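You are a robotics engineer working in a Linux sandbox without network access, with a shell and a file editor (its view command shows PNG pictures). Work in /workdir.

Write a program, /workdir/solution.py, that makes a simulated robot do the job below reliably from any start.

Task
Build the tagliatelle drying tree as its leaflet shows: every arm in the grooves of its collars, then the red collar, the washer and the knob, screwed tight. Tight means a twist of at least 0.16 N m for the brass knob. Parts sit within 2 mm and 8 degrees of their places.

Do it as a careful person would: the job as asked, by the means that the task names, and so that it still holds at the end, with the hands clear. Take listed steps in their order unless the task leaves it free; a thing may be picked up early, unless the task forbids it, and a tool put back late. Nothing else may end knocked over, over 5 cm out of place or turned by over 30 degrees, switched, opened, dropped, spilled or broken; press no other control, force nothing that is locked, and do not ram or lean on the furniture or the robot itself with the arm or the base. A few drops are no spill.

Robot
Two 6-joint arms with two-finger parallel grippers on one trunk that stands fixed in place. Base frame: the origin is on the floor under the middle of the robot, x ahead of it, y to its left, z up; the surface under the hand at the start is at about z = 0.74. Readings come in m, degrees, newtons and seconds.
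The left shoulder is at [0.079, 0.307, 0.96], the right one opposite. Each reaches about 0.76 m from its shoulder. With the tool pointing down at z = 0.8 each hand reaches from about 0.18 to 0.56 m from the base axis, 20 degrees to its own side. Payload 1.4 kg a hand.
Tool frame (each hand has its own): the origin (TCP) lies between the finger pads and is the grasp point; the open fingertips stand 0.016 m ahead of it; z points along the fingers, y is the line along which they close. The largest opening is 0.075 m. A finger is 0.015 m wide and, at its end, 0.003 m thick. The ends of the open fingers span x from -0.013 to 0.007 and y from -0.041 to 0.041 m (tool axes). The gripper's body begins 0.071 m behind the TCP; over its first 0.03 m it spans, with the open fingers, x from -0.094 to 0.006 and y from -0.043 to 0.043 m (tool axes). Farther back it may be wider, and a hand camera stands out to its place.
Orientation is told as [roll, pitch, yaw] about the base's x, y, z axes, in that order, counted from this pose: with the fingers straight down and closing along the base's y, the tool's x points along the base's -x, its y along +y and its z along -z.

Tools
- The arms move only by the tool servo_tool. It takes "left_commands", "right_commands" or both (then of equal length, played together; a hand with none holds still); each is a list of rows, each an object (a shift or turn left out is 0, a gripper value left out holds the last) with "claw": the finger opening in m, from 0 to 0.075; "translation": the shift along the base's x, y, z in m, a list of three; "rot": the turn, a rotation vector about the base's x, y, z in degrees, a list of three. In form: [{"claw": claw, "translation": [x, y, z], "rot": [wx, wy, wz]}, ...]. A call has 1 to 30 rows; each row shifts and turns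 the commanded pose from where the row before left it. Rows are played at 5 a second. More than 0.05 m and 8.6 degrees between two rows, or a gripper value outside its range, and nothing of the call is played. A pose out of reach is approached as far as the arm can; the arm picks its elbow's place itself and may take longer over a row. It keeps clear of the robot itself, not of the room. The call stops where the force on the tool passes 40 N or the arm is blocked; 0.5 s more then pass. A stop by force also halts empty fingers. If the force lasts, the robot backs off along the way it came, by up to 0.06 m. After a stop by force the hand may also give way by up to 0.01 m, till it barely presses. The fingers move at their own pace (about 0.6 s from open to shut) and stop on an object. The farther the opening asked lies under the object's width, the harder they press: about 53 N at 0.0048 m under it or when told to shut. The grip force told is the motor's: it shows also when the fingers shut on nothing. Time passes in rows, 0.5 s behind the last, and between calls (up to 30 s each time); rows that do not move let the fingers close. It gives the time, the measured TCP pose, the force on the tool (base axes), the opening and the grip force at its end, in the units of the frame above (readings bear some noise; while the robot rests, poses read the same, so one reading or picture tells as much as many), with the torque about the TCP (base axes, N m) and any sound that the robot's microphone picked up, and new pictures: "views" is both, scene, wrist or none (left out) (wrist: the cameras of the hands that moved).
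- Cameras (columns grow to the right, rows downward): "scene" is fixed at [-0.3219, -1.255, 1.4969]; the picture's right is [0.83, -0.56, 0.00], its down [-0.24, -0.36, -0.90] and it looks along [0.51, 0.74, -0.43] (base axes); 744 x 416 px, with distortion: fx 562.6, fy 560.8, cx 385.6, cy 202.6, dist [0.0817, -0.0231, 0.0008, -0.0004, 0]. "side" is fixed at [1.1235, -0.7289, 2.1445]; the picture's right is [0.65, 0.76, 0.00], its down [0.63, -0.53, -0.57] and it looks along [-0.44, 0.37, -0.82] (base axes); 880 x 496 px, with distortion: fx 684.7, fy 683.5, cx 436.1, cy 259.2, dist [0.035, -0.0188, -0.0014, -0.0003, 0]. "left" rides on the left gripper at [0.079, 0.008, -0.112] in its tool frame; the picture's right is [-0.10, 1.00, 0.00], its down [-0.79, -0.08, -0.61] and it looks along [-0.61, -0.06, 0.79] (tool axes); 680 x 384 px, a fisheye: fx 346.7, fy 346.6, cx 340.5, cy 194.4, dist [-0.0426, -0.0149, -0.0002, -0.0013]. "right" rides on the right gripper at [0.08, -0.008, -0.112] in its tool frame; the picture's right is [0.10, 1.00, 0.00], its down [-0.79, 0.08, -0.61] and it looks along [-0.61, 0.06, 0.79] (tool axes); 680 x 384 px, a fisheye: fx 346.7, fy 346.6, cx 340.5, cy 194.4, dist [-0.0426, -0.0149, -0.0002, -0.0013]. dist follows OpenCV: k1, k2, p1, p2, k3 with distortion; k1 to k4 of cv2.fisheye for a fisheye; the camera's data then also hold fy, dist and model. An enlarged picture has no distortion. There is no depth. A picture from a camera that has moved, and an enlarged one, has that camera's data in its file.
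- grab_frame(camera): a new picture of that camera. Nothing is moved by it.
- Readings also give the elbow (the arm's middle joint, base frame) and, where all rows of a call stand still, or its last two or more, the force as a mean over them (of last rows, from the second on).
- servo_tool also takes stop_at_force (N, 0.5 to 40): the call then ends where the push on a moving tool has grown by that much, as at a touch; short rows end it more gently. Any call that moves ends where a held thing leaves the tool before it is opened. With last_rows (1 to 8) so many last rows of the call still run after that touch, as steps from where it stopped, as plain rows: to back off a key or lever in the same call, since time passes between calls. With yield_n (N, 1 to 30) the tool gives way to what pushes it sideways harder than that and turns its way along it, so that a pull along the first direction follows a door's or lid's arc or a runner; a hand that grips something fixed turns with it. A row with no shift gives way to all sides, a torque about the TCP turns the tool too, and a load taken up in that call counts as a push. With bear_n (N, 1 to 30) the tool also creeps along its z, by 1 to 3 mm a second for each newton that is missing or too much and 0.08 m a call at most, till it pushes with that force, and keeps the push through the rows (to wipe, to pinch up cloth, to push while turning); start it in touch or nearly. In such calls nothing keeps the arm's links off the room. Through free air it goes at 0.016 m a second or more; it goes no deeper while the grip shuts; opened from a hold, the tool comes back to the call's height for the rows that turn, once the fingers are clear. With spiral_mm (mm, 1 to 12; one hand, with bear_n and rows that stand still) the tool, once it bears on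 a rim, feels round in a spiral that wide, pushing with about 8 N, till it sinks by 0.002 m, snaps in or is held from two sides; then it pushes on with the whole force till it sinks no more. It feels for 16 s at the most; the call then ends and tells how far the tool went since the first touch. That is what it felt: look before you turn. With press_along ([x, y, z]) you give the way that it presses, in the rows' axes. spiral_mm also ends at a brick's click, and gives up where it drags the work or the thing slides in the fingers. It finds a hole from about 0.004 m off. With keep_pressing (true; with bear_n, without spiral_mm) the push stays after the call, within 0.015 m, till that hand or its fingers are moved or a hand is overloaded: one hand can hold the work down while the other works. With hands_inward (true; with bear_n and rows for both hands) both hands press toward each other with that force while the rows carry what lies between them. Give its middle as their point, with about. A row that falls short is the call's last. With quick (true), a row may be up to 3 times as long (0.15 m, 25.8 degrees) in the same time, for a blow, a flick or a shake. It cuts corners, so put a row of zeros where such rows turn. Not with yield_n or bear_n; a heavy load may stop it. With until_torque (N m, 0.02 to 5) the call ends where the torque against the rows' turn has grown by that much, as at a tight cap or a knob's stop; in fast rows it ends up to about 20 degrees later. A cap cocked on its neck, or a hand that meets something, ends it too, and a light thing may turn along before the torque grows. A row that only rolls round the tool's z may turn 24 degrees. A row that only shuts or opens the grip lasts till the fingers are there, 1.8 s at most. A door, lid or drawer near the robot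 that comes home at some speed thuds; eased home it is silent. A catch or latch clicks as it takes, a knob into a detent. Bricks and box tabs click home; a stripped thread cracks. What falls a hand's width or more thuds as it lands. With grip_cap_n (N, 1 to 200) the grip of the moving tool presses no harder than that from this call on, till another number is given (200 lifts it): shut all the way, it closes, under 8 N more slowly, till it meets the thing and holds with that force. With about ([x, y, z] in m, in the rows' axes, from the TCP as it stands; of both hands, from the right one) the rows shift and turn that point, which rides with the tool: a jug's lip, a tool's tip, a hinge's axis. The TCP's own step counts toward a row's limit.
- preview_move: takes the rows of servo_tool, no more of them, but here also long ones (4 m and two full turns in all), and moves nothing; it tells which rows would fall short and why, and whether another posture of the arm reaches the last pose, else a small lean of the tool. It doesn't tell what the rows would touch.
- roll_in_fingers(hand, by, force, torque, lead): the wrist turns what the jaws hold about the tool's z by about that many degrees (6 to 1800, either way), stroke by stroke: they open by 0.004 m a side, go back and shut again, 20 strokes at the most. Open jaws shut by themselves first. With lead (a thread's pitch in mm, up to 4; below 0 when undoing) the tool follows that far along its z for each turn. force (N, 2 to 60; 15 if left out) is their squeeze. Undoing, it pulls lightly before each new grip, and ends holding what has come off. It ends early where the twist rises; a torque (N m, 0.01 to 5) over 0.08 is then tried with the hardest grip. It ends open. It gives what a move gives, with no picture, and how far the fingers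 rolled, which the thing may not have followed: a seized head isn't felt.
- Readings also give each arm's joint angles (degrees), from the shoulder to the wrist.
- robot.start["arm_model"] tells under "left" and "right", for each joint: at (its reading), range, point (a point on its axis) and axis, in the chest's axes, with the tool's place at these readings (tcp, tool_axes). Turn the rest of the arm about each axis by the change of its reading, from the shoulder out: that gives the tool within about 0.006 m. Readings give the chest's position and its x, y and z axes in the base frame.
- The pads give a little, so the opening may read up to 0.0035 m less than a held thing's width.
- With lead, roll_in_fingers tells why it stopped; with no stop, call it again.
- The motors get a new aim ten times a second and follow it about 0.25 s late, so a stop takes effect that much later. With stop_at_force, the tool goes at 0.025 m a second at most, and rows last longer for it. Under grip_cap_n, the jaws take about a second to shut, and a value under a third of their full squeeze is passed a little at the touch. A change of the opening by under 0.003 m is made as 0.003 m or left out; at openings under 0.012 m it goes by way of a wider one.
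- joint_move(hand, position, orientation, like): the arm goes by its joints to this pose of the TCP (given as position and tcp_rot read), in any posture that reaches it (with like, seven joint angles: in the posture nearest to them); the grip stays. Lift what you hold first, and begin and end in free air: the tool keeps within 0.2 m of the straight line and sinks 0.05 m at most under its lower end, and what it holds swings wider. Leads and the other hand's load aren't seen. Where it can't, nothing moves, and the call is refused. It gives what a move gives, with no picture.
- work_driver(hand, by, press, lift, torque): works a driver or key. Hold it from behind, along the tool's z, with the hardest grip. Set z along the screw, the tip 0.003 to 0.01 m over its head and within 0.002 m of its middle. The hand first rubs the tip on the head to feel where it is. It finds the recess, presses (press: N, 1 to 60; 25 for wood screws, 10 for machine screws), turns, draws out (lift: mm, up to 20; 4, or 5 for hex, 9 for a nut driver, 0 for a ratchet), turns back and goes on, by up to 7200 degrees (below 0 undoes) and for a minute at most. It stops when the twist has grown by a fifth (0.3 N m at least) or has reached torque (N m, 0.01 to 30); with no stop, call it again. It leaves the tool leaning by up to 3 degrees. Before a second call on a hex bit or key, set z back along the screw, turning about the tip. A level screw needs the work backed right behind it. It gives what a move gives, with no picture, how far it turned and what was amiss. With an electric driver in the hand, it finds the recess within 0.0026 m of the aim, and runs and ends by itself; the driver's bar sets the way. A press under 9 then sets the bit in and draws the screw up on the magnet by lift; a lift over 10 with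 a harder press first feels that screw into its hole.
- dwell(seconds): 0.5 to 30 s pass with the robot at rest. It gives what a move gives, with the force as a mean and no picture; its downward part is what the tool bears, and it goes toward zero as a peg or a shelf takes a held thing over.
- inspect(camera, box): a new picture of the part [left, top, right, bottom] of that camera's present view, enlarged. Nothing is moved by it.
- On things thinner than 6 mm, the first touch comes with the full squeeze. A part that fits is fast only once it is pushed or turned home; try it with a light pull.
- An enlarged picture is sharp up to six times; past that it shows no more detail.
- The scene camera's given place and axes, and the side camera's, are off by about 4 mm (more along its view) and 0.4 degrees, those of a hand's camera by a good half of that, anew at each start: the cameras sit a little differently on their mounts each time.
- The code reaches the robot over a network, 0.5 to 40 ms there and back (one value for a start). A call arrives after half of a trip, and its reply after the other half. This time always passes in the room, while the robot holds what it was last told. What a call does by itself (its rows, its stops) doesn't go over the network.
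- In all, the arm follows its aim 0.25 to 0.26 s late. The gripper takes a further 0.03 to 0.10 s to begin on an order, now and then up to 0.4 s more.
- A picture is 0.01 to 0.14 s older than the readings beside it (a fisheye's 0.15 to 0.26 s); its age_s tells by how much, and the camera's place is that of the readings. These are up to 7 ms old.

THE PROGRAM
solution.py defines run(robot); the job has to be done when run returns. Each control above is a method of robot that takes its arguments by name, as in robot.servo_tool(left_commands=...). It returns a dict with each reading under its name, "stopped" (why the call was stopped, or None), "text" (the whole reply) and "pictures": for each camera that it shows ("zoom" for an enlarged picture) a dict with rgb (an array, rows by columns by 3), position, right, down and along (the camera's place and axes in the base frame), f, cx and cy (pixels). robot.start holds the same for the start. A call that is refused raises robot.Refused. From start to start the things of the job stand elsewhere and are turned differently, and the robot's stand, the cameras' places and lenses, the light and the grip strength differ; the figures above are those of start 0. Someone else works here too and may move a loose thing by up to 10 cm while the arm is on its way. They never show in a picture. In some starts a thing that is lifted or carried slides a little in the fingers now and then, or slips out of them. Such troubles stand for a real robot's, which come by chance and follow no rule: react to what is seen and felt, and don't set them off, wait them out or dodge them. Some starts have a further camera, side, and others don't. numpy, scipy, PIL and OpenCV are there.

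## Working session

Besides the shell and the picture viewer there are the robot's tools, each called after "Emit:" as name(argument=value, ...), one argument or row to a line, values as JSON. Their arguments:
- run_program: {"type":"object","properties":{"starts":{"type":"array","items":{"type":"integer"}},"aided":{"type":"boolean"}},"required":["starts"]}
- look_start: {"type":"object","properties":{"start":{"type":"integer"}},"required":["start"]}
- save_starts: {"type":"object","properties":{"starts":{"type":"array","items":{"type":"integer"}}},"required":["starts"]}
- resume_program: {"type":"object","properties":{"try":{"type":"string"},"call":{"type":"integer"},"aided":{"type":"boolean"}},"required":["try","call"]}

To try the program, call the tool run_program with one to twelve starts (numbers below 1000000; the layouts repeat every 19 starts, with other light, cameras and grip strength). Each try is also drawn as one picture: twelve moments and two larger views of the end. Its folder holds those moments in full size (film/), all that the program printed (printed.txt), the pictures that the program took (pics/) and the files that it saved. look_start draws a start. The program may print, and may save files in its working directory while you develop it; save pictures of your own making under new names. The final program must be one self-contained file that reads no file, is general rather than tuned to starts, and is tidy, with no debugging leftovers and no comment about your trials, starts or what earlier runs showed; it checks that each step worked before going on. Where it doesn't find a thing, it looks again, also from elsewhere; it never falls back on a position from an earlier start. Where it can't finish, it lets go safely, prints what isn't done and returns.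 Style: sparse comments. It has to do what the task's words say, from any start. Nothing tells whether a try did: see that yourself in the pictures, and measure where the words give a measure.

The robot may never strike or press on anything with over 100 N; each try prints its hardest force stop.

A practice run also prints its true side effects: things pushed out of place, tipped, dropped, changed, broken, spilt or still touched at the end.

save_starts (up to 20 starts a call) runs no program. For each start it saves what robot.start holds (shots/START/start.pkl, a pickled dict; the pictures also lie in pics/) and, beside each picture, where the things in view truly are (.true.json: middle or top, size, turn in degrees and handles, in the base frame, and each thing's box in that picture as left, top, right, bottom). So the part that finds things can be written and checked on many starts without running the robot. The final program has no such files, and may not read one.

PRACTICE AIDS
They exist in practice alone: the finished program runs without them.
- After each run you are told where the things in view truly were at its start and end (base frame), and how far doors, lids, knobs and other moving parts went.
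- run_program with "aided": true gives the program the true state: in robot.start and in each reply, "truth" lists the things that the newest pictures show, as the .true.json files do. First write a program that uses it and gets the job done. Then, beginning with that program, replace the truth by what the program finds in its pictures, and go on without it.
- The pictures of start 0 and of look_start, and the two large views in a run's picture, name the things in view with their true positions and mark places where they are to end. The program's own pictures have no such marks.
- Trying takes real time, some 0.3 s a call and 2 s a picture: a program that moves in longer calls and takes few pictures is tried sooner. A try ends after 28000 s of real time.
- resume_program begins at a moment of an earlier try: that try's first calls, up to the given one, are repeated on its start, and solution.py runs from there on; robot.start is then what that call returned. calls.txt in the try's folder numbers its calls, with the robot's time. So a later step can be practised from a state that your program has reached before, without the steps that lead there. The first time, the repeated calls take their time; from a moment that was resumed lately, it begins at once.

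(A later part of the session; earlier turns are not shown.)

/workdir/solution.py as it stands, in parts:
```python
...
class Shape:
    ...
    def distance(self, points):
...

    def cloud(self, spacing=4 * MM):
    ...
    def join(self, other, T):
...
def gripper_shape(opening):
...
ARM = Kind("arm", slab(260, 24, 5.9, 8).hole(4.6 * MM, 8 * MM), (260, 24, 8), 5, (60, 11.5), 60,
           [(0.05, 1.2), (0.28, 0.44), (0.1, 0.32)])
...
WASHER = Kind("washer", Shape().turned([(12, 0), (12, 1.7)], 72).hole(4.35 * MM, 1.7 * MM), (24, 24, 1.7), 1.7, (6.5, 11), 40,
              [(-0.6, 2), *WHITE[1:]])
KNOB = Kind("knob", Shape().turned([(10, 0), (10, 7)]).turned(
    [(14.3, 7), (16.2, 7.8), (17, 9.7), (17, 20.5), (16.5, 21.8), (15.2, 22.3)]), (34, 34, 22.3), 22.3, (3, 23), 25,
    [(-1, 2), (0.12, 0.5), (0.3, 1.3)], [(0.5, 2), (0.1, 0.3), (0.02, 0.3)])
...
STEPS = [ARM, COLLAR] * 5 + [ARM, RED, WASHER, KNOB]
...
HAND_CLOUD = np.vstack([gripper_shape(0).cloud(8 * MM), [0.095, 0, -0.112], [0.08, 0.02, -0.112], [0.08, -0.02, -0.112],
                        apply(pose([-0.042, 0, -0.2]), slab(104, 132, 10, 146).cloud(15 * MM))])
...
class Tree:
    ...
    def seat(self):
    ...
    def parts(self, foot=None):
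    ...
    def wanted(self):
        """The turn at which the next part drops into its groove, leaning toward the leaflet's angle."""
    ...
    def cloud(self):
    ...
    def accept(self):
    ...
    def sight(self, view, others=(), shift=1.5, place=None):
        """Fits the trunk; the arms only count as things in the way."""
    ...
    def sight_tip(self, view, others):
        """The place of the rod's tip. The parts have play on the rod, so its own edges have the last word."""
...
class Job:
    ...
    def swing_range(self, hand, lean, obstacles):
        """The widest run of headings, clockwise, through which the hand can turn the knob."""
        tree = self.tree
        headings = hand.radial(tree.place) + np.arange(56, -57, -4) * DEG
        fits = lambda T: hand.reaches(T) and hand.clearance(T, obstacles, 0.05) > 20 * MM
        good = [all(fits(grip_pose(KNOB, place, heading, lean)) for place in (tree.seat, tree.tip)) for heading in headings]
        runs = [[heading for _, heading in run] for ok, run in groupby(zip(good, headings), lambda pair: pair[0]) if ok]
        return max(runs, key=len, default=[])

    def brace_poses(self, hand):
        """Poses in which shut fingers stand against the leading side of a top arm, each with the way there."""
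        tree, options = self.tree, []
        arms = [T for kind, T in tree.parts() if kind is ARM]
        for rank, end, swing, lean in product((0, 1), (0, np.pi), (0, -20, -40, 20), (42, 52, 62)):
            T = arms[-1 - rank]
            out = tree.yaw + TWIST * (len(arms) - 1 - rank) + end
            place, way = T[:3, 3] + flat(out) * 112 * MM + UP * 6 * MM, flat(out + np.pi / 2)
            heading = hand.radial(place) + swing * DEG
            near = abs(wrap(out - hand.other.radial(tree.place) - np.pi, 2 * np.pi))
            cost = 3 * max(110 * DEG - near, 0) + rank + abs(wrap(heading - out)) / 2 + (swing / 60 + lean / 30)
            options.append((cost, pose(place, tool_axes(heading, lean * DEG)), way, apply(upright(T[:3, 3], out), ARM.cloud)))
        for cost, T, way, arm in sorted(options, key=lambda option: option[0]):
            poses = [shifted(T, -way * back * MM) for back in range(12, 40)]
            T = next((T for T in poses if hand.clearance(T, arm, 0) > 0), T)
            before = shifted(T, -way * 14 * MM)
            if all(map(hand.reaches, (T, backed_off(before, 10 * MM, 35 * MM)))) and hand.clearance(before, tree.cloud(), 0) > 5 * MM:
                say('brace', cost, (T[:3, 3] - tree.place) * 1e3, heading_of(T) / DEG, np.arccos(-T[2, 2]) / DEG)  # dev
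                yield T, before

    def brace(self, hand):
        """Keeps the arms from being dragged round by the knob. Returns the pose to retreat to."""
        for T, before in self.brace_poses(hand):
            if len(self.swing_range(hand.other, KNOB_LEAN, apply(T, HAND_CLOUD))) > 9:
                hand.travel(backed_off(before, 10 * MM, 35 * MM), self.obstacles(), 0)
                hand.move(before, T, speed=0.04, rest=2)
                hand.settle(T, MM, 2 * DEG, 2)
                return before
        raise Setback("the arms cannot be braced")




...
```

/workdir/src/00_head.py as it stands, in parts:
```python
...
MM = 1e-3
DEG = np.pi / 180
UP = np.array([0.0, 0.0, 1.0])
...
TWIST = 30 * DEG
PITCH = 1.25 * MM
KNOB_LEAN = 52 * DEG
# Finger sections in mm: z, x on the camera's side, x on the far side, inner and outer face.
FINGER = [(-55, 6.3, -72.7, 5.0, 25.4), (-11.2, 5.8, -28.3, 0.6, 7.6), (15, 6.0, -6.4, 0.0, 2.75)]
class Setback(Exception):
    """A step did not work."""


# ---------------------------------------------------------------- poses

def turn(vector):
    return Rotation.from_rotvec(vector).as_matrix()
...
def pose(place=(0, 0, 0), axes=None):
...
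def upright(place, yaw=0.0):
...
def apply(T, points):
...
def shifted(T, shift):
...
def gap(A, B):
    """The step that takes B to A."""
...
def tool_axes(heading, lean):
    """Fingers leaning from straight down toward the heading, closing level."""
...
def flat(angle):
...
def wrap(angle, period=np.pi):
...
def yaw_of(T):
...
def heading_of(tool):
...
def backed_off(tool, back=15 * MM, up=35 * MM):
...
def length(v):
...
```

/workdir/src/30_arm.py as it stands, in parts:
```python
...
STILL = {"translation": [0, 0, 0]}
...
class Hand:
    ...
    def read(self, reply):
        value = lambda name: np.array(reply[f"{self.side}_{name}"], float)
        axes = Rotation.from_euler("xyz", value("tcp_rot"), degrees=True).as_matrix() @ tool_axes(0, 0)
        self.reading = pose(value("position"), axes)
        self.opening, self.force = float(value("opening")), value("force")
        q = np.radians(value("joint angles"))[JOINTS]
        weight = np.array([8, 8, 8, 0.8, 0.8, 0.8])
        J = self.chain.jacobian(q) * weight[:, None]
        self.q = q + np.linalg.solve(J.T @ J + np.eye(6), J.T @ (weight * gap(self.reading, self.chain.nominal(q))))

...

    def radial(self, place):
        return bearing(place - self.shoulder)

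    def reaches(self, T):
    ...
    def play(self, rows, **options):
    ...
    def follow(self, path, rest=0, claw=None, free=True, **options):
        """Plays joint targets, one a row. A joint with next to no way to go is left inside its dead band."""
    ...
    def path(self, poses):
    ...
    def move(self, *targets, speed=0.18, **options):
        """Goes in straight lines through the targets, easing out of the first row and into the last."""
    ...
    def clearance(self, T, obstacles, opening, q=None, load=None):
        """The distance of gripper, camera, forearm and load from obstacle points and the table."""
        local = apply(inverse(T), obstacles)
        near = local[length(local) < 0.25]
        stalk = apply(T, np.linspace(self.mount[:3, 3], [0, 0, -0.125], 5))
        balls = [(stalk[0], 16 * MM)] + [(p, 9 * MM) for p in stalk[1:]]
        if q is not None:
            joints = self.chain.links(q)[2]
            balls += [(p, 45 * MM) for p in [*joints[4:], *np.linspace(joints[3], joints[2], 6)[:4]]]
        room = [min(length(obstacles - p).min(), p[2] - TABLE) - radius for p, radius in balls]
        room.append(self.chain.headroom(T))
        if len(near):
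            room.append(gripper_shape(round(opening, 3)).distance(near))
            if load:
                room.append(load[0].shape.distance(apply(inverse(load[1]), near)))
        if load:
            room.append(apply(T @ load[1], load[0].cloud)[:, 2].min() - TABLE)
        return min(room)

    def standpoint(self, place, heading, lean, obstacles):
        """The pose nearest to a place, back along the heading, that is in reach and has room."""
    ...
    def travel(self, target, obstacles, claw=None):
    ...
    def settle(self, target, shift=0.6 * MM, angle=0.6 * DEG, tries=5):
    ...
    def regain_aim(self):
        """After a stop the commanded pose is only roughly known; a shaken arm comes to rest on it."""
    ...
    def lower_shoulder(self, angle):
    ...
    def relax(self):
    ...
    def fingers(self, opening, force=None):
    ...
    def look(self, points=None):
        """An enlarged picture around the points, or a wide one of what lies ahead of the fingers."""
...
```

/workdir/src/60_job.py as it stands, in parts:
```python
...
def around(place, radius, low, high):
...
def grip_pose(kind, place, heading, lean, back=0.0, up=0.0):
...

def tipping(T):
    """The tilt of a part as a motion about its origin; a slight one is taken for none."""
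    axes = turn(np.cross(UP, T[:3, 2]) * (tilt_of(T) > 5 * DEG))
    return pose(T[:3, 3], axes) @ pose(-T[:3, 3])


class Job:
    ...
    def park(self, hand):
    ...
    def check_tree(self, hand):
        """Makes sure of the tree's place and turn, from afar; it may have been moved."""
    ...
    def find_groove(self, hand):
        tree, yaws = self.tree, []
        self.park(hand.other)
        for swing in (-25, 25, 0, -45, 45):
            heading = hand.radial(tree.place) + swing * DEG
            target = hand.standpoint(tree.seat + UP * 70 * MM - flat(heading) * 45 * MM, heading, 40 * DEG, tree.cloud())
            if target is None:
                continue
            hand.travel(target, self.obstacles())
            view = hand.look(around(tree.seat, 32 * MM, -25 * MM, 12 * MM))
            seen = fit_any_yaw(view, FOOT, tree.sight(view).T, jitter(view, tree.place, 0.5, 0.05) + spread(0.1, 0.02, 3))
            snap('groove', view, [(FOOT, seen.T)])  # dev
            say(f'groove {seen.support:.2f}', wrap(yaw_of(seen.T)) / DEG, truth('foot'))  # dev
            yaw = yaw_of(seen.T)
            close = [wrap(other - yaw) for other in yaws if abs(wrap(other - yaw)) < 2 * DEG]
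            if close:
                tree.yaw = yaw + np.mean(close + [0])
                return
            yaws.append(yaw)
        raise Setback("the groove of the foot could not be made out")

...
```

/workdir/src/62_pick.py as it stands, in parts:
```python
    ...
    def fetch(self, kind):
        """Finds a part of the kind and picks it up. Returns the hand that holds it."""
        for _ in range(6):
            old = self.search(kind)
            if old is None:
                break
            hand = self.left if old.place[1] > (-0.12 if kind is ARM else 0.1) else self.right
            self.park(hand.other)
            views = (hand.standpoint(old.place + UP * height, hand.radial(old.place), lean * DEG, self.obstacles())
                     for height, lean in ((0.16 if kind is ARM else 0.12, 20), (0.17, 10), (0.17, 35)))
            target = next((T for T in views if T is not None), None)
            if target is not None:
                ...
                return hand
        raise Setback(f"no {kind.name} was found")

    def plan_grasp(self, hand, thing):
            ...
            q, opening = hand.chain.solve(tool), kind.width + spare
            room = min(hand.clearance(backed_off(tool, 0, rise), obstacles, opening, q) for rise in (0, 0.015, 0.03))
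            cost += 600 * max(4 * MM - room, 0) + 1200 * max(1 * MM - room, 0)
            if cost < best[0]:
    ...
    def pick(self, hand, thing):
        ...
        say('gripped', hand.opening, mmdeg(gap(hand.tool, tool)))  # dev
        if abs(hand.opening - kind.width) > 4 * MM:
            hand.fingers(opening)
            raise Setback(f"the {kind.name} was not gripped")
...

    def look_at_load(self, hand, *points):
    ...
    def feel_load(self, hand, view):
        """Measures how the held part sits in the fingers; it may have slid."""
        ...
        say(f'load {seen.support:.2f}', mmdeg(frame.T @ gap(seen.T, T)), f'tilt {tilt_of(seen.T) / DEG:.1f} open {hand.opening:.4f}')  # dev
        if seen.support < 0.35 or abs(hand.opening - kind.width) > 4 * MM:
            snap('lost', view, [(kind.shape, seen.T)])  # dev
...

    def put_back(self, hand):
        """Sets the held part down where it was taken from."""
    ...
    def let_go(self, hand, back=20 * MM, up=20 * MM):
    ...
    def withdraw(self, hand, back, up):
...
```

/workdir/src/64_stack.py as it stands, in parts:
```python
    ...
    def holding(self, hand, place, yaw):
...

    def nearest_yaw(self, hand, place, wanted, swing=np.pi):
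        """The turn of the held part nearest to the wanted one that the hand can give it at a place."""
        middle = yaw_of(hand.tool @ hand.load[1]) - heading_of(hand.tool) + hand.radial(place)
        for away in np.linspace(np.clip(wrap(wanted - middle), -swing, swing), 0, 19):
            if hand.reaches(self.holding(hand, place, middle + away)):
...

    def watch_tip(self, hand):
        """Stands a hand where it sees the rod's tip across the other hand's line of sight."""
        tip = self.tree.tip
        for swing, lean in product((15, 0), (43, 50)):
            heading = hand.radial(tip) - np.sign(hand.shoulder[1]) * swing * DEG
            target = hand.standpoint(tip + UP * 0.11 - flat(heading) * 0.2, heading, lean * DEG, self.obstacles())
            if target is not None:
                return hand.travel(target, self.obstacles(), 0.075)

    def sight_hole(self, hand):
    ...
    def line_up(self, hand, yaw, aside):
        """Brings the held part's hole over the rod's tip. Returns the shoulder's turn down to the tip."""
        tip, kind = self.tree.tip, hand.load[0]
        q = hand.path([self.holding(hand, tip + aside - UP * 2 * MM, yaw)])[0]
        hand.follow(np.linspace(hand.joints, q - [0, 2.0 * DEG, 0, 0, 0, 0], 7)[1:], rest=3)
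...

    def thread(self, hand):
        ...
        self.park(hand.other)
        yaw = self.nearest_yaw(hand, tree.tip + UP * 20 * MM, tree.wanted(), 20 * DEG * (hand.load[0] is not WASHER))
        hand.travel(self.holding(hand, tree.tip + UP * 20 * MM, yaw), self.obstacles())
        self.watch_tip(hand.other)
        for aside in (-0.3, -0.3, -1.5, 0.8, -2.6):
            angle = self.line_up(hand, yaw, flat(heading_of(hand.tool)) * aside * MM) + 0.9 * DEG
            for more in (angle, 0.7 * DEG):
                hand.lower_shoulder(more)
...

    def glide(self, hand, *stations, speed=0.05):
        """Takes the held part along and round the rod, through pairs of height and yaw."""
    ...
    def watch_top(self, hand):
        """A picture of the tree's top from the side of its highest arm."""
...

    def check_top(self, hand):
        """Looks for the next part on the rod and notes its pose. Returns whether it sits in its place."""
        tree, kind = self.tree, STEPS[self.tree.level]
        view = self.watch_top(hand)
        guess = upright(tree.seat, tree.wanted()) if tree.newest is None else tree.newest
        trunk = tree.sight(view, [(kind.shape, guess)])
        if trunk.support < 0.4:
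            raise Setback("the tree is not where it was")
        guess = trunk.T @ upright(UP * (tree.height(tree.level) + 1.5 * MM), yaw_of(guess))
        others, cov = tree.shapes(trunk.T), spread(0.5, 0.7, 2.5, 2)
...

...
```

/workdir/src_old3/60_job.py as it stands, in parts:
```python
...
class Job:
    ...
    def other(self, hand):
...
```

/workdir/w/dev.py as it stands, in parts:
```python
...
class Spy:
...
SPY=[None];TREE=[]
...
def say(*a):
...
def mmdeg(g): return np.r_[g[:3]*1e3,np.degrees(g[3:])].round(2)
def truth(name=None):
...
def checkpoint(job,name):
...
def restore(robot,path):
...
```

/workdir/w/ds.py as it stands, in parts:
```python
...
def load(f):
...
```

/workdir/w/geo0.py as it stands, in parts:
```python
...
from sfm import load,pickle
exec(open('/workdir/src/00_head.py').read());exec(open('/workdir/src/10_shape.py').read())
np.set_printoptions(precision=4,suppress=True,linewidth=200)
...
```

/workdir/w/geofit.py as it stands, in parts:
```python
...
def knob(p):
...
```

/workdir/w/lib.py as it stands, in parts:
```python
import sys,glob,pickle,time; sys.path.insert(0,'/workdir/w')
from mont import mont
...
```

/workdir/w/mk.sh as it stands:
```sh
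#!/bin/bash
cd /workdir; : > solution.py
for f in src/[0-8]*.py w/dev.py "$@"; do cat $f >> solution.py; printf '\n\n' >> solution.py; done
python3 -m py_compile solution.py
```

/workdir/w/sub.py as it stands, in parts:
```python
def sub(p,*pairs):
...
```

```bash
cd /workdir; cp -r src src_old4; cat > src/66_knob.py <<'E'

    # ------------------------------------------------------------ the knob

    def start_knob(self, hand):
        """Sets the held knob on the rod's tip and gives it a first turn."""
        tree, top = self.tree, self.tree.tip + UP * 20 * MM
        middle = self.facing_yaw(hand, top)
        first, last = self.nearest_yaw(hand, top, middle + 45 * DEG), self.nearest_yaw(hand, tree.tip, middle - 65 * DEG)
        for aside in ASIDES:
            self.hover(hand, first)
            hand.lower_shoulder(self.line_up(hand, first, aside) + 0.7 * DEG)
            self.park(hand.other)
            height = (hand.tool @ hand.load[1])[2, 3] - 3 * MM
            self.glide(hand, (height, first), (height, last))
            view = self.look_at_load(hand, around(tree.tip, 28 * MM, -70 * MM, 0))
            T = self.feel_load(hand, view)
            offset = T[:3, 3] - tree.sight_tip(view, [(KNOB.shape, T)])
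            say('knob started', offset * 1e3, truth('knob'))  # dev
            if offset[2] < -3 * MM and length(offset[:2]) < 6 * MM:
                tree.newest = pose(tree.tip + UP * offset[2])
                return self.let_go(hand)
            self.glide(hand, (height + 3 * MM, first), (top[2], first))
            tree.newest = None
        raise Setback("the knob did not take the thread")

    def swing_range(self, hand, other_tool):
        """The widest run of headings, clockwise, through which the hand can turn the knob."""
        tree, obstacles = self.tree, apply(other_tool, HAND_CLOUD)
        headings = hand.radial(tree.place) + np.arange(56, -57, -4) * DEG
        fits = lambda T: hand.reaches(T) and hand.clearance(T, obstacles, 0.05) > 20 * MM
        good = [all(fits(knob_grip(place, heading)) for place in (tree.seat, tree.tip)) for heading in headings]
        runs = [[heading for _, heading in run] for ok, run in groupby(zip(good, headings), lambda pair: pair[0]) if ok]
        return max(runs, key=len, default=[])

    def brace_poses(self, hand):
        """Poses in which shut fingers stand against the leading side of a top arm, each with the way there."""
        tree, options = self.tree, []
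        arms = [T for kind, T in tree.parts() if kind is ARM]
        for rank, end, swing, lean in product((0, 1), (0, np.pi), (0, -20, -40, 20), (42, 52, 62)):
            T = arms[-1 - rank]
            out = tree.yaw + TWIST * (len(arms) - 1 - rank) + end
            place, way = T[:3, 3] + flat(out) * 112 * MM + UP * 6 * MM, flat(out + np.pi / 2)
            heading = hand.radial(place) + swing * DEG
            near = abs(wrap(out - hand.other.radial(tree.place) - np.pi, 2 * np.pi))
            cost = 3 * max(110 * DEG - near, 0) + rank + abs(wrap(heading - out)) / 2 + (swing / 60 + lean / 30)
            options.append((cost, pose(place, tool_axes(heading, lean * DEG)), way, apply(upright(T[:3, 3], out), ARM.cloud)))
        for cost, T, way, arm in sorted(options, key=lambda option: option[0]):
            poses = [shifted(T, -way * back * MM) for back in range(12, 40)]
            T = next((T for T in poses if hand.clearance(T, arm, 0) > 0), T)
            before = shifted(T, -way * 14 * MM)
            if all(map(hand.reaches, (T, backed_off(before, 10 * MM, 35 * MM)))) and hand.clearance(before, tree.cloud(), 0) > 5 * MM:
                say('brace', cost, (T[:3, 3] - tree.place) * 1e3, heading_of(T) / DEG, np.arccos(-T[2, 2]) / DEG)  # dev
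                yield T, before

    def brace(self, hand):
        """Keeps the arms from being dragged round by the knob. Returns the pose to retreat to."""
        for T, before in self.brace_poses(hand):
            if len(self.swing_range(hand.other, T)) > 9:
                hand.travel(backed_off(before, 10 * MM, 35 * MM), self.obstacles(), 0)
                hand.move(before, T, speed=0.04, rest=2)
                hand.settle(T, MM, 2 * DEG, 2)
                return before
        raise Setback("the arms cannot be braced")

    def swing(self, hand, headings, **options):
        hand.follow(hand.path(knob_grip(self.tree.newest[:3, 3], heading) for heading in headings), rest=2, **options)

    def knob_gap(self, hand):
        """How far the knob still has to go down."""
        tree = self.tree
        self.sight_top(hand.look(around(tree.seat, 45 * MM, -60 * MM, 40 * MM)))
        if tree.newest is None:
            raise Setback("the knob is not on the rod")
        return tree.newest[2, 3] - tree.seat[2]

    def stroke(self, hand, headings, idle):
        """Grips and turns the knob, with one halt for each torque reading in idle that a loose knob would give.

        Returns the readings and whether they tell of a tight knob.
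        """
        hand.fingers(0, 45)
        if not hand.holds(KNOB):
            raise Setback("the knob was not gripped on the rod")
        torques, tight = [], False
        for part in np.array_split(headings[1:], len(idle)):
            self.swing(hand, part, free=False)
            torques.append(hand.torque)
            twist = np.subtract(torques, idle[:len(torques)])
            tight = twist[-1] > KNOB_TWIST or (twist[-3:] > 0.7 * KNOB_TWIST).sum() == 3
            if tight:
                break
        say('stroke', np.array(torques), twist[-1].round(2), mmdeg(gap(hand.tool, knob_grip(self.tree.newest[:3, 3], part[-1]))), knob_truth())  # dev
        hand.relax()
        hand.fingers(KNOB.width + 0.014)
        self.tree.newest = shifted(self.tree.newest, UP * PITCH * (part[-1] - headings[0]) / (2 * np.pi))
        self.swing(hand, np.linspace(part[-1], headings[0], int((headings[0] - part[-1]) / (7 * DEG)) + 2)[1:])
        return torques, tight

    def run_down(self, hand):
        """Spins the knob down to just over the washer. Returns the torque that this reads as."""
        tree, torques = self.tree, [0.15]
        self.park(hand.other)
        headings = self.swing_range(hand, hand.other.tool)[::2]
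        if len(headings) < 5:
            raise Setback("the knob cannot be reached on the rod")
        grip = knob_grip(tree.newest[:3, 3], headings[0])
        hand.travel(backed_off(grip, 20 * MM, 25 * MM), self.obstacles(), KNOB.width + 0.02)
        hand.move(backed_off(grip, 0, 8 * MM), grip, speed=0.04, rest=2)
        advance = PITCH * (headings[0] - headings[-1]) / (2 * np.pi)
        for _ in range(12):
            way = self.knob_gap(hand) - 1.1 * MM
            if way < 0:
                return np.median(torques)
            for _ in range(int(np.clip(way / advance, 1, 1.6 * MM / advance))):
                torque, stuck = self.stroke(hand, headings, [np.median(torques) + 0.1])
                if stuck:
                    raise Setback("the knob sticks on its thread")
                torques += torque
        raise Setback("the knob does not run down")

    def tighten(self, hand, idle):
        before = self.brace(hand.other)
        headings = self.swing_range(hand, hand.other.tool)
        self.swing(hand, np.linspace(heading_of(hand.tool), headings[0], 8))
        readings = [np.full(len(headings) - 1, idle)]
        for _ in range(20):
            torques, tight = self.stroke(hand, headings, np.median(readings[-5:], 0))
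            if tight:
                break
            readings.append(torques)
        if not tight or self.knob_gap(hand) > 0.8 * MM:
            raise Setback("the knob did not come tight")
        self.tree.accept()
        hand.other.move(before, backed_off(before, 10 * MM, 35 * MM), speed=0.05, rest=2)
        self.withdraw(hand, 20 * MM, 35 * MM)

    def add_knob(self):
        if self.tree.newest is None:
            self.start_knob(self.fetch(KNOB))
            checkpoint(self, 'started')  # dev
        self.tighten(self.right, self.run_down(self.right))
E
cat > src/68_end.py <<'E'

    # ------------------------------------------------------------ when a step fails

    def free(self, hand):
        """Takes a hand out of whatever it was doing, and empties it."""
        hand.play([STILL])
        if hand.load and (self.tree.newest is not None or not hand.holds(hand.load[0])):
            self.unsure = True
            self.let_go(hand)
        elif hand.load:
            self.withdraw(hand, 0, 40 * MM)
            hand.regain_aim()
            self.put_back(hand)
        elif hand.opening < 0.07 or hand.adrift:
            if hand.opening > 5 * MM:
                hand.relax()
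                hand.fingers(min(max(hand.opening, 0.03) + 0.015, 0.075))
            self.withdraw(hand, 25 * MM, 40 * MM)
        hand.regain_aim()

    def recover(self):
        """Frees the hands and finds out anew where the tree is and what is on the rod."""
        for hand in self.hands:
            self.free(hand)
        if self.tree is not None and self.tree.level < len(STEPS):
            self.park(self.left)
            self.check_tree(self.right)
            if self.unsure and self.check_top(self.right):
                self.tree.accept()
            self.unsure = False

    def persist(self, step, done=None, patience=4):
        trouble = None
        while patience > 0:
            patience -= 1
            try:
                if trouble:
                    self.recover()
                    if done is not None and done():
                        return
                trouble = None
                step()
                checkpoint(self, step.__name__ + str(self.tree.level))  # dev
                if done is None or done():
                    return
            except Setback as setback:
                say('SETBACK', setback)  # dev
                trouble = setback
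                patience -= 6 * isinstance(setback, Missing)
        raise trouble or Setback("it would not go into its place")

    def stand_clear(self):
        for step, hand in product((self.free, self.park), self.hands):
            with suppress(Setback):
                if self.tree is not None:
                    step(hand)

    def build(self):
        self.persist(self.ready_right_hand)
        self.persist(self.ready_left_hand)
        self.stack()

    def stack(self):
        while (level := self.tree.level) < len(STEPS):
            self.persist(self.add_knob if STEPS[level] is KNOB else self.add_part, lambda: self.tree.level > level, 14)


def run(robot):
    job = Job(robot)
    try:
        job.build()
    except Setback as setback:
        missing = STEPS[job.tree.level if job.tree else 0:]
        print(f"Not finished: {setback}. Not yet in place: {', '.join(kind.name for kind in missing)}.")
    else:
        print("The tree is built and its knob is tight.")
    finally:
        job.stand_clear()
E
cat > /tmp/e.py <<'E'
import sys;sys.path.insert(0,'/workdir/w')
from sub import sub
sub('00_head.py','KNOB_LEAN = 52 * DEG\n','''KNOB_TWIST = 0.25
# Aims for one try after another at the rod's tip, along the hand's heading.
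ASIDES = np.array([-0.3, -0.3, -1.5, 0.8, -2.6]) * MM
''','''    """A step did not work."""
''','''    """A step did not work."""


class Missing(Setback):
    """A whole search has come to nothing."""
''')
sub('30_arm.py','''        self.opening, self.force = float(value("opening")), value("force")
''','''        self.opening, self.torque = float(value("opening")), value("moment")[2]
        self.force = value("force")  # dev
''','''    def radial(self, place):''','''    def holds(self, kind):
        return -3.8 * MM < self.opening - kind.width < 1.3 * MM

    def radial(self, place):''',
'''gripper_shape(round(opening, 3)).distance(near))''','''gripper_shape(round(opening, 3)).distance(near - UP * 1.5 * MM))''')
sub('60_job.py','''def tipping(T):''','''def knob_grip(place, heading):
    return grip_pose(KNOB, place, heading, 52 * DEG, up=-2 * MM)


def tipping(T):''')
sub('62_pick.py','raise Setback(f"no {kind.name} was found")','raise Missing(f"no {kind.name} was found")',
'''        if abs(hand.opening - kind.width) > 4 * MM:
            hand.fingers(opening)''','''        if not hand.holds(kind):
            hand.fingers(opening)''',
'if seen.support < 0.35 or abs(hand.opening - kind.width) > 4 * MM:','if seen.support < 0.35 or not hand.holds(kind):',
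'''            room = min(hand.clearance(backed_off(tool, 0, rise), obstacles, opening, q) for rise in (0, 0.015, 0.03))
''','''            stages = [(0.03, opening), (0.015, opening), *product([0], np.linspace(opening, kind.width, 4))]
            room = min(hand.clearance(backed_off(tool, 0, rise), obstacles, width, q) for rise, width in stages)
''')
sub('64_stack.py','''    def nearest_yaw(self, hand, place, wanted, swing=np.pi):
        """The turn of the held part nearest to the wanted one that the hand can give it at a place."""
        middle = yaw_of(hand.tool @ hand.load[1]) - heading_of(hand.tool) + hand.radial(place)
''','''    def facing_yaw(self, hand, place):
        """The held part's turn when the hand points at a place from the shoulder."""
        return yaw_of(hand.tool @ hand.load[1]) - heading_of(hand.tool) + hand.radial(place)

    def nearest_yaw(self, hand, place, wanted, swing=np.pi):
        """The turn of the held part nearest to the wanted one that the hand can give it at a place."""
        middle = self.facing_yaw(hand, place)
''','''    def watch_tip(self, hand):
        """Stands a hand where it sees the rod's tip across the other hand's line of sight."""
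        tip = self.tree.tip
        for swing, lean in product((15, 0), (43, 50)):
            heading = hand.radial(tip) - np.sign(hand.shoulder[1]) * swing * DEG
            target = hand.standpoint(tip + UP * 0.11 - flat(heading) * 0.2, heading, lean * DEG, self.obstacles())
            if target is not None:
                return hand.travel(target, self.obstacles(), 0.075)
''','''    def hover(self, hand, yaw):
        """Holds the part over the rod's tip, and stands the other hand where it sees both from the side."""
        tip, watcher = self.tree.tip, hand.other
        self.park(watcher)
        hand.travel(self.holding(hand, tip + UP * 20 * MM, yaw), self.obstacles())
        for swing, lean in product((15, 0), (43, 50)):
            heading = watcher.radial(tip) - np.sign(watcher.shoulder[1]) * swing * DEG
            target = watcher.standpoint(tip + UP * 0.11 - flat(heading) * 0.2, heading, lean * DEG, self.obstacles())
            if target is not None:
                return watcher.travel(target, self.obstacles(), 0.075)
''','''        tip, kind = self.tree.tip, hand.load[0]
        q = hand''','''        tip, kind, aside = self.tree.tip, hand.load[0], flat(heading_of(hand.tool)) * aside
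        q = hand''',
'''        self.park(hand.other)
        yaw = self.nearest_yaw(hand, tree.tip + UP * 20 * MM, tree.wanted(), 20 * DEG * (hand.load[0] is not WASHER))
        hand.travel(self.holding(hand, tree.tip + UP * 20 * MM, yaw), self.obstacles())
        self.watch_tip(hand.other)
        for aside in (-0.3, -0.3, -1.5, 0.8, -2.6):
            angle = self.line_up(hand, yaw, flat(heading_of(hand.tool)) * aside * MM) + 0.9 * DEG
            for more in (angle, 0.7 * DEG):
                hand.lower_shoulder(more)
''','''        yaw = self.nearest_yaw(hand, tree.tip + UP * 20 * MM, tree.wanted(), 20 * DEG * (hand.load[0] is not WASHER))
        self.hover(hand, yaw)
        for aside in ASIDES:
            for angle in (self.line_up(hand, yaw, aside) + 0.9 * DEG, 0.7 * DEG):
                hand.lower_shoulder(angle)
''','''        if abs(hand.opening - kind.width) > 4 * MM:
            raise Setback(f"the {kind.name} was not gripped on the rod")''','''        if not hand.holds(kind):
            raise Setback(f"the {kind.name} was not gripped on the rod")''',
'''    def check_top(self, hand):
        """Looks for the next part on the rod and notes its pose. Returns whether it sits in its place."""
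        tree, kind = self.tree, STEPS[self.tree.level]
        view = self.watch_top(hand)
        guess = upright(tree.seat, tree.wanted()) if tree.newest is None else tree.newest
''','''    def check_top(self, hand):
        return self.sight_top(self.watch_top(hand)) and STEPS[self.tree.level] is not KNOB

    def sight_top(self, view):
        """Looks for the next part on the rod and notes its pose. Returns whether it sits in its place."""
        tree, kind = self.tree, STEPS[self.tree.level]
        guess = upright(tree.seat + UP * 7 * MM * (kind is KNOB), tree.wanted()) if tree.newest is None else tree.newest
        rise = guess[2, 3] - tree.seat[2] if kind is KNOB else 1.5 * MM
''','(tree.height(tree.level) + 1.5 * MM), yaw_of(guess))','(tree.height(tree.level) + rise), yaw_of(guess))')
E
cat w/sub.py; python3 /tmp/e.py
cat >> w/dev.py <<'E'
def knob_truth():
    t=[t for t in SPY[0].truth or [] if 'knob' in t['name']];f=truth('marble');r=truth('red')
    return (t and (t[0]['foot_top_z'][0],t[0]['yaw']),f and (f[0][1][:2],f[0][3]),r and r[0][3])
_run=run
def guarded(robot,f):
    robot=SPY[0]=Spy(robot)
    try: f(robot)
    except Exception: say(traceback.format_exc());print(traceback.format_exc()[-600:])
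    finally: pickle.dump([(n,a,k,{x:y for x,y in r.items() if x!='text' or r.get('stopped')}) for n,a,k,r in robot.log],open('log.pkl','wb'))
E
cat > w/x3.py <<'E'
def run(robot): guarded(robot,_run)
E
cat > w/x5.py <<'E'
def run(robot):
    def f(robot):
        job=restore(robot,'/workdir/runs/022_start38/cp_456.pkl')
        job.stack();job.stand_clear()
    guarded(robot,f)
E
w/mk.sh w/x5.py; grep -n "watch_tip\|KNOB_LEAN" solution.py
```

```text
def sub(p,*pairs):
    p='/workdir/src/'+p;s=open(p).read()
    for a,b in zip(pairs[::2],pairs[1::2]):
        assert s.count(a)==1,(p,a,s.count(a))
        s=s.replace(a,b)
    open(p,'w').write(s)
```

Emit:
resume_program(
  try="022_start38",
  call=456,
  aided=true,
)

```text
start 38: the program ran to its end; ended at 1486 s after 267 calls; force stops 0; side effects: none; picture: runs/031_start38/film.png
truly, at the start (base frame, m): marble tree foot middle [0.503, -0.122, 0.876], turned 166.0 degrees; drying arm middle [0.433, 0.272, 0.761], turned 1.0 degrees; drying arm middle [0.434, 0.224, 0.761], turned 1.0 degrees; drying arm middle [0.436, 0.176, 0.761], turned 1.0 degrees; drying arm middle [0.437, 0.128, 0.761], turned 1.0 degrees; drying arm middle [0.438, 0.08, 0.761], turned 1.0 degrees; drying arm middle [0.439, 0.032, 0.761], turned 1.0 degrees; grooved collar middle [0.436, -0.557, 0.751], turned 37.0 degrees; grooved collar middle [0.613, -0.492, 0.751], turned -81.0 degrees; grooved collar middle [0.394, -0.301, 0.756], turned -133.0 degrees; grooved collar middle [0.414, -0.429, 0.756], turned -145.0 degrees; grooved collar middle [0.323, -0.329, 0.756], turned -106.0 degrees; red top collar middle [0.487, -0.317, 0.752], turned -70.0 degrees; wide washer middle [0.343, -0.385, 0.755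], turned -90.0 degrees; brass knob middle [0.351, -0.465, 0.756], turned 100.0 degrees; drying arm tray middle [0.436, 0.152, 0.748], turned -89.0 degrees
truly, at the end (base frame, m): marble tree foot middle [0.452, -0.12, 0.876], turned 161.0 degrees; drying arm middle [0.452, -0.12, 0.981], turned -51.0 degrees; drying arm middle [0.452, -0.12, 0.958], turned -80.0 degrees; drying arm middle [0.451, -0.121, 0.934], turned -110.0 degrees; drying arm middle [0.452, -0.12, 0.862], turned -20.0 degrees; drying arm middle [0.452, -0.12, 0.91], turned 40.0 degrees; drying arm middle [0.452, -0.12, 0.886], turned 12.0 degrees; grooved collar middle [0.452, -0.12, 0.946], turned 85.0 degrees; grooved collar middle [0.452, -0.12, 0.97], turned -65.0 degrees; grooved collar middle [0.452, -0.12, 0.874], turned -4.0 degrees; grooved collar middle [0.452, -0.12, 0.922], turned -124.0 degrees; grooved collar middle [0.452, -0.12, 0.898], turned -154.0 degrees; red top collar middle [0.452, -0.12, 0.99], turned -53.0 degrees; wide washer middle [0.451, -0.121, 0.998], turned -51.0 degrees; brass knob middle [0.452, -0.12, 1.01], turned -47.0 degrees; collar tray middle [0.415, -0.385, 0.748], turned -90.0 degrees
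```

```bash
cd /workdir; cut -c1-250 runs/031_start38/log.txt | grep -v "  rod\|load"; cat runs/031_start38/printed.txt | head
```

```text
458 1019s survey t0.67 k0.83
458 1019s grasp [  0.44 -50.    42.     0.     0.    56.     7.16]
460 1023s close 0.85 [-1.61  1.26  1.78  0.99  2.71 -0.1 ]
462 1027s gripped 0.0336 [-0.05  0.88 -1.23  0.08 -0.07  0.07]
470 1053s side 0.89 174 depth 1.03 hole [-3.41  2.06  5.6 ]
473 1058s side 0.87 174 depth 0.33 hole [-2.49 -0.    6.11]
476 1062s side 0.87 178 depth 0.24 hole [-2.13  0.52  6.23]
479 1067s side 0.89 176 depth 0.76 hole [-2.7   2.58  5.86]
482 1071s side 0.87 174 depth 0.08 hole [-1.71  1.09  6.49]
486 1087s glide [ 0.61 -0.43 -1.27  0.24  0.4   0.98] [-4.4 -7.3 -5.8]
487 1087s knob started [-0.23 -0.21 -5.54] [('brass', [0.452, -0.12, 1.018], 1.007, 141.0, 0)]
490 1090s checkpoint started
494 1103s top 0.70 trunk 0.75 above 7.84 yaw 1.2 off -48.6 [-0.2   0.55  0.08  0.04  0.1   1.17] | TRUE brass above 7 off ideal -21 tilt 0
496 1108s stroke [0.12] -0.13 [ 0.54 -0.58  1.2  -0.46  0.54  1.  ] ((1.006, 31.0), ([0.452, -0.12], 162.0), -49.0)
501 1120s stroke [0.11] -0.12 [ 0.95 -0.85  1.11 -0.75  0.42  0.9 ] ((1.006, -78.0), ([0.452, -0.12], 162.0), -49.0)
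506 1131s stroke [0.12] -0.1 [ 0.25 -0.36  1.07  0.1   0.72  0.83] ((1.006, 170.0), ([0.452, -0.12], 162.0), -49.0)
511 1143s stroke [0.12] -0.1 [-0.09 -0.22  0.31 -0.23  0.81  0.64] ((1.005, 60.0), ([0.452, -0.12], 162.0), -49.0)
515 1149s top 0.67 trunk 0.75 above 6.69 yaw 4.4 off -45.4 [-0.58 -1.13  0.41 -0.43  0.09  3.19] | TRUE brass above 5 off ideal 78 tilt 0
517 1155s stroke [0.14] -0.08 [ 0.82 -0.76 -0.68 -0.55  0.89  0.77] ((1.005, -49.0), ([0.452, -0.12], 162.0), -49.0)
522 1167s stroke [0.15] -0.07 [ 1.15 -0.65  0.13 -0.21  0.49  0.28] ((1.004, -163.0), ([0.452, -0.12], 162.0), -49.0)
527 1179s stroke [0.14] -0.08 [ 0.26 -0.26  0.98 -0.11  0.79  0.57] ((1.004, 85.0), ([0.452, -0.12], 162.0), -49.0)
532 1191s stroke [0.15] -0.08 [ 0.54 -0.53  0.49 -0.59  0.92  0.88] ((1.004, -25.0), ([0.452, -0.12], 162.0), -49.0)
536 1197s top 0.69 trunk 0.75 above 4.94 yaw 4.7 off -45.0 [-0.47 -0.45 -0.19  0.07 -0.04  0.39] | TRUE brass above 4 off ideal -7 tilt 0
538 1202s stroke [0.16] -0.08 [ 0.44 -0.65  0.21 -0.17  0.82  0.7 ] ((1.003, -136.0), ([0.452, -0.12], 162.0), -49.0)
543 1214s stroke [0.15] -0.09 [-0.79 -0.03 -0.11 -0.1   0.93  0.73] ((1.003, 111.0), ([0.452, -0.12], 162.0), -49.0)
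548 1226s stroke [0.14] -0.1 [-0.28 -0.11  0.37 -0.12  1.16  1.05] ((1.002, 1.0), ([0.452, -0.12], 162.0), -49.0)
553 1237s stroke [0.17] -0.07 [-0.53  0.13  0.76 -0.69  0.85  1.1 ] ((1.002, -108.0), ([0.452, -0.12], 162.0), -49.0)
557 1244s top 0.65 trunk 0.78 above 3.28 yaw 5.5 off -44.3 [-0.17  0.48 -0.1   0.23  0.52  0.71] | TRUE brass above 2 off ideal -90 tilt 0
559 1249s stroke [0.14] -0.1 [-0.2  -0.09  0.36 -0.31  0.74  0.58] ((1.002, 140.0), ([0.452, -0.12], 162.0), -49.0)
564 1261s stroke [0.1] -0.14 [ 0.13 -0.39  0.01 -0.4   0.79  0.73] ((1.001, 29.0), ([0.452, -0.12], 162.0), -49.0)
569 1272s stroke [0.13] -0.11 [ 0.98 -0.72 -0.21 -0.69  0.81  0.95] ((1.001, -80.0), ([0.452, -0.12], 162.0), -49.0)
574 1284s stroke [0.1] -0.14 [ 0.03 -0.17 -0.02 -0.24  0.7   0.44] ((1.001, 167.0), ([0.452, -0.12], 162.0), -50.0)
578 1290s top 0.67 trunk 0.78 above 1.82 yaw 3.6 off -46.2 [-0.45 -0.59  0.09  0.23 -0.02 -1.82] | TRUE brass above 1 off ideal 5 tilt 0
580 1296s stroke [0.14] -0.1 [ 0.15 -0.54  0.15 -0.36  0.8   0.71] ((1.0, 55.0), ([0.452, -0.12], 161.0), -50.0)
584 1302s top 0.68 trunk 0.79 above 1.37 yaw 5.8 off -44.0 [-0.41 -0.47 -0.06  0.44 -0.2   2.18] | TRUE brass above 0 off ideal 74 tilt 0
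586 1307s stroke [0.11] -0.13 [ 0.69 -0.79  0.8  -0.99  0.61  0.72] ((1.0, -55.0), ([0.452, -0.12], 161.0), -50.0)
590 1314s top 0.66 trunk 0.79 above 0.85 yaw 6.5 off -43.3 [-0.07  0.62 -0.13  0.82  0.13  0.66] | TRUE brass above 0 off ideal -36 tilt 0
590 1314s brace 2.0907423599399313 [ -2.97 113.56 220.  ] -79.88099010959776 42.0
609 1342s stroke [0.11 0.1  0.11 0.12 0.12 0.13 0.09 0.12 0.12 0.11 0.09 0.12 0.16] 0.02 [-0.62 -0.33 -2.83 -0.27  0.42  0.67] ((1.0, -106.0), ([0.452, -0.12], 161.0), -48.0)
626 1362s stroke [0.13 0.12 0.11 0.09 0.14 0.08 0.12 0.08 0.15 0.15 0.16 0.08 0.09] -0.06 [ 0.53  0.37  0.73 -0.16 -0.01  0.37] ((0.999, -159.0), ([0.452, -0.12], 161.0), -48.0)
643 1382s stroke [0.11 0.09 0.12 0.14 0.14 0.1  0.1  0.12 0.13 0.12 0.15 0.1  0.12] -0.02 [-0.19 -0.03  0.85 -0.54  0.27  0.59] ((0.999, 150.0), ([0.452, -0.12], 161.0), -48.0)
660 1403s stroke [0.11 0.14 0.1  0.12 0.13 0.12 0.13 0.1  0.08 0.13 0.11 0.11 0.12] -0.01 [ 0.78  0.53  1.24 -0.89 -0.14  0.55] ((0.999, 100.0), ([0.452, -0.12], 161.0), -48.0)
677 1423s stroke [0.13 0.12 0.11 0.13 0.15 0.14 0.11 0.13 0.15 0.1  0.11 0.15 0.14] 0.02 [0.88 0.56 1.79 0.02 0.2  0.06] ((0.999, 47.0), ([0.452, -0.12], 161.0), -48.0)
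694 1443s stroke [0.13 0.12 0.09 0.12 0.11 0.11 0.12 0.1  0.12 0.13 0.11 0.11 0.1 ] -0.02 [ 0.29  0.29  0.62 -0.2   0.02  0.51] ((0.999, -5.0), ([0.452, -0.12], 161.0), -48.0)
709 1462s stroke [0.07 0.13 0.18 0.09 0.2  0.15 0.13 0.16 0.14 0.13 0.37] 0.26 [ 0.6   0.56  1.32 -0.43 -0.12  1.43] ((0.999, -48.0), ([0.452, -0.12], 161.0), -53.0)
713 1466s top 0.69 trunk 0.74 above -1.44 yaw 8.3 off -41.5 [-0.49  0.35 -1.06 -0.27 -0.64  1.84] | TRUE brass above -1 off ideal -28 tilt 0
715 1470s checkpoint add_knob14
```

```bash
cd /workdir; sed -n '692,716p' runs/031_start38/calls.txt | tr '\n' ';'; cat > w/x6.py <<'E'
def run(robot):
    def f(robot):
        job=restore(robot,'/workdir/runs/031_start38/cp_715.pkl');tree=job.tree;hand=job.right
        tree.yaws.pop();tree.newest=pose(tree.seat-UP*.4*MM);SPY[0].n=715
        hand.read(robot.start);job.left.read(robot.start)
        job.park(job.left)
        hs=job.swing_range(hand,job.left.tool)
        grip=knob_grip(tree.newest[:3,3],hs[0])
        hand.travel(backed_off(grip, 20 * MM, 25 * MM), job.obstacles(), KNOB.width + 0.02)
        hand.move(backed_off(grip, 0, 8 * MM), grip, speed=0.04, rest=2)
        hand.fingers(0,45)
        for sign,n in((-1,9),(1,20),(-1,26)):
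            h=heading_of(hand.tool)
            for k in range(n):
                job.swing(hand,[h+sign*(k+1)*1.5*DEG],free=False);hand.look(around(tree.seat,.03,-.03,.03))
                say(sign,f'{heading_of(hand.tool)/DEG:.1f}',hand.torque,hand.force,knob_truth(),truth('washer')[0][3])
                if hand.torque>.5: break
    guarded(robot,f)
E
w/mk.sh w/x6.py
```

```text
692 1441.2 s servo_tool;693 1442.3 s servo_tool;694 1443.4 s servo_tool;695 1444.3 s servo_tool;696 1445.5 s servo_tool;697 1448.0 s servo_tool;698 1449.4 s servo_tool;699 1450.5 s servo_tool;700 1451.6 s servo_tool;701 1452.9 s servo_tool;702 1454.0 s servo_tool;703 1455.2 s servo_tool;704 1456.4 s servo_tool;705 1457.5 s servo_tool;706 1458.6 s servo_tool;707 1459.8 s servo_tool;708 1460.9 s servo_tool;709 1462.0 s servo_tool;710 1463.0 s servo_tool;711 1463.7 s servo_tool;712 1466.0 s servo_tool;713 1466.1 s inspect;714 1468.5 s servo_tool;715 1470.3 s servo_tool;716 1471.0 s servo_tool;
```

Emit:
resume_program(
  try="031_start38",
  call=715,
  aided=true,
)

```text
start 38: the program ran to its end; ended at 1495 s after 28 calls; force stops 0; side effects: tree knob is still touched; picture: runs/032_start38/film.png
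truly, at the start (base frame, m): marble tree foot middle [0.503, -0.122, 0.876], turned 166.0 degrees; drying arm middle [0.433, 0.272, 0.761], turned 1.0 degrees; drying arm middle [0.434, 0.224, 0.761], turned 1.0 degrees; drying arm middle [0.436, 0.176, 0.761], turned 1.0 degrees; drying arm middle [0.437, 0.128, 0.761], turned 1.0 degrees; drying arm middle [0.438, 0.08, 0.761], turned 1.0 degrees; drying arm middle [0.439, 0.032, 0.761], turned 1.0 degrees; grooved collar middle [0.436, -0.557, 0.751], turned 37.0 degrees; grooved collar middle [0.613, -0.492, 0.751], turned -81.0 degrees; grooved collar middle [0.394, -0.301, 0.756], turned -133.0 degrees; grooved collar middle [0.414, -0.429, 0.756], turned -145.0 degrees; grooved collar middle [0.323, -0.329, 0.756], turned -106.0 degrees; red top collar middle [0.487, -0.317, 0.752], turned -70.0 degrees; wide washer middle [0.343, -0.385, 0.755], turned -90.0 degrees; brass knob middle [0.351, -0.465, 0.756], turned 100.0 degrees; drying arm tray middle [0.436, 0.152, 0.748], turned -89.0 degrees
truly, at the end (base frame, m): marble tree foot middle [0.452, -0.121, 0.876], turned 162.0 degrees; drying arm middle [0.452, -0.121, 0.981], turned -51.0 degrees; drying arm middle [0.452, -0.121, 0.958], turned -79.0 degrees; drying arm middle [0.452, -0.121, 0.934], turned -109.0 degrees; drying arm middle [0.452, -0.121, 0.862], turned -19.0 degrees; drying arm middle [0.452, -0.12, 0.91], turned 41.0 degrees; drying arm middle [0.452, -0.12, 0.886], turned 12.0 degrees; grooved collar middle [0.452, -0.12, 0.946], turned 85.0 degrees; grooved collar middle [0.452, -0.12, 0.969], turned -65.0 degrees; grooved collar middle [0.452, -0.121, 0.874], turned -3.0 degrees; grooved collar middle [0.452, -0.121,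 0.922], turned -123.0 degrees; grooved collar middle [0.452, -0.12, 0.898], turned -153.0 degrees; red top collar middle [0.452, -0.121, 0.99], turned -52.0 degrees; wide washer middle [0.451, -0.121, 0.998], turned -50.0 degrees; brass knob middle [0.452, -0.121, 1.01], turned -45.0 degrees; drying arm tray middle [0.436, 0.152, 0.748], turned -89.0 degrees
ne 2033, in f
    job.swing(hand,[h+sign*(k+1)*1.5*DEG],free=False);hand.look(around(tree.seat,.03,-.03,.03))
    ~~~~~~~~~^^^^^^^^^^^^^^^^^^^^^^^^^^^^^^^^^^^^^^^^
  File "solution.py", line 1798, in swing
    hand.follow(hand.path(knob_grip(self.tree.newest[:3, 3], heading) for heading in headings), rest=2, **options)
                ~~~~~~~~~^^^^^^^^^^^^^^^^^^^^^^^^^^^^^^^^^^^^^^^^^^^^^^^^^^^^^^^^^^^^^^^^^^^^^
  File "solution.py", line 662, in path
    raise Setback(f"the {self.side} hand cannot reach {T[:3, 3].round(3)}")
<run_path>.Setback: the right hand cannot reach [ 0.45 -0.12  1.02]
```

```bash
cd /workdir; cut -c1-250 runs/032_start38/log.txt | grep -v "  rod\|load"; cat runs/032_start38/printed.txt | head
```

```text
721 1482s -1 80.2 0.59 [ 8.6 -1.6  3.7] ((0.999, -48.0), ([0.452, -0.12], 161.0), -53.0) -51.0
723 1483s 1 81.5 -0.19 [-8.5  1.9 -0.8] ((0.999, -47.0), ([0.452, -0.12], 161.0), -53.0) -51.0
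725 1484s 1 82.9 -0.21 [-8.1  1.5 -0.5] ((0.999, -47.0), ([0.452, -0.12], 161.0), -53.0) -51.0
727 1485s 1 84.2 -0.18 [-7.7  0.6  0.4] ((0.999, -47.0), ([0.452, -0.12], 161.0), -53.0) -51.0
729 1486s 1 85.6 -0.24 [-8.3  1.4  0. ] ((0.999, -47.0), ([0.452, -0.12], 161.0), -53.0) -51.0
731 1488s 1 86.5 -0.43 [-8.5  1.3 -0.5] ((0.999, -47.0), ([0.452, -0.12], 161.0), -53.0) -51.0
733 1489s 1 87.9 -0.45 [-8.   0.8  0.2] ((0.999, -47.0), ([0.452, -0.12], 161.0), -53.0) -51.0
735 1490s 1 89.5 -0.38 [-8.6  3.2 -0.4] ((0.999, -46.0), ([0.452, -0.121], 162.0), -52.0) -50.0
737 1491s 1 -269.3 -0.49 [-8.6  1.6 -0.5] ((0.999, -46.0), ([0.452, -0.121], 162.0), -52.0) -50.0
739 1492s 1 -267.9 -0.55 [-8.  2.  0.] ((0.999, -46.0), ([0.452, -0.121], 162.0), -52.0) -50.0
741 1494s 1 -266.8 -0.52 [-8.7  1.6  0.2] ((0.999, -46.0), ([0.452, -0.121], 162.0), -52.0) -50.0
743 1495s 1 -264.8 -0.48 [-9.2  0.8  0.1] ((0.999, -45.0), ([0.452, -0.121], 162.0), -52.0) -50.0
743 1495s Traceback (most recent call last):
  File "solution.py", line 2014, in guarded
    try: f(robot)
         ~^^^^^^^
  File "solution.py", line 2033, in f
    job.swing(hand,[h+sign*(k+1)*1.5*DEG],free=False);hand.look(around(tree.seat,.03,-.03,.03))
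    ~~~~~~~~~^^^^^^^^^^^^^^^^^^^^^^^^^^^^^^^^^^^^^^^^
  File "solution.py", line 1798, in swing
    hand.follow(hand.path(knob_grip(self.tree.newest[:3, 3], heading) for heading in headings), rest=2, **options)
                ~~~~~~~~~^^^^^^^^^^^^^^^^^^^^^^^^^^^^^^^^^^^^^^^^^^^^^^^^^^^^^^^^^^^^^^^^^^^^^
  File "solution.py", line 662, in path
    raise Setback(f"the {self.side} hand cannot reach {T[:3, 3].round(3)}")
<run_path>.Setback: the right hand cannot reach [ 0.45 -0.12  1.02]

ne 2033, in f
    job.swing(hand,[h+sign*(k+1)*1.5*DEG],free=False);hand.look(around(tree.seat,.03,-.03,.03))
    ~~~~~~~~~^^^^^^^^^^^^^^^^^^^^^^^^^^^^^^^^^^^^^^^^
  File "solution.py", line 1798, in swing
    hand.follow(hand.path(knob_grip(self.tree.newest[:3, 3], heading) for heading in headings), rest=2, **options)
                ~~~~~~~~~^^^^^^^^^^^^^^^^^^^^^^^^^^^^^^^^^^^^^^^^^^^^^^^^^^^^^^^^^^^^^^^^^^^^^
  File "solution.py", line 662, in path
    raise Setback(f"the {self.side} hand cannot reach {T[:3, 3].round(3)}")
<run_path>.Setback: the right hand cannot reach [ 0.45 -0.12  1.02]
```

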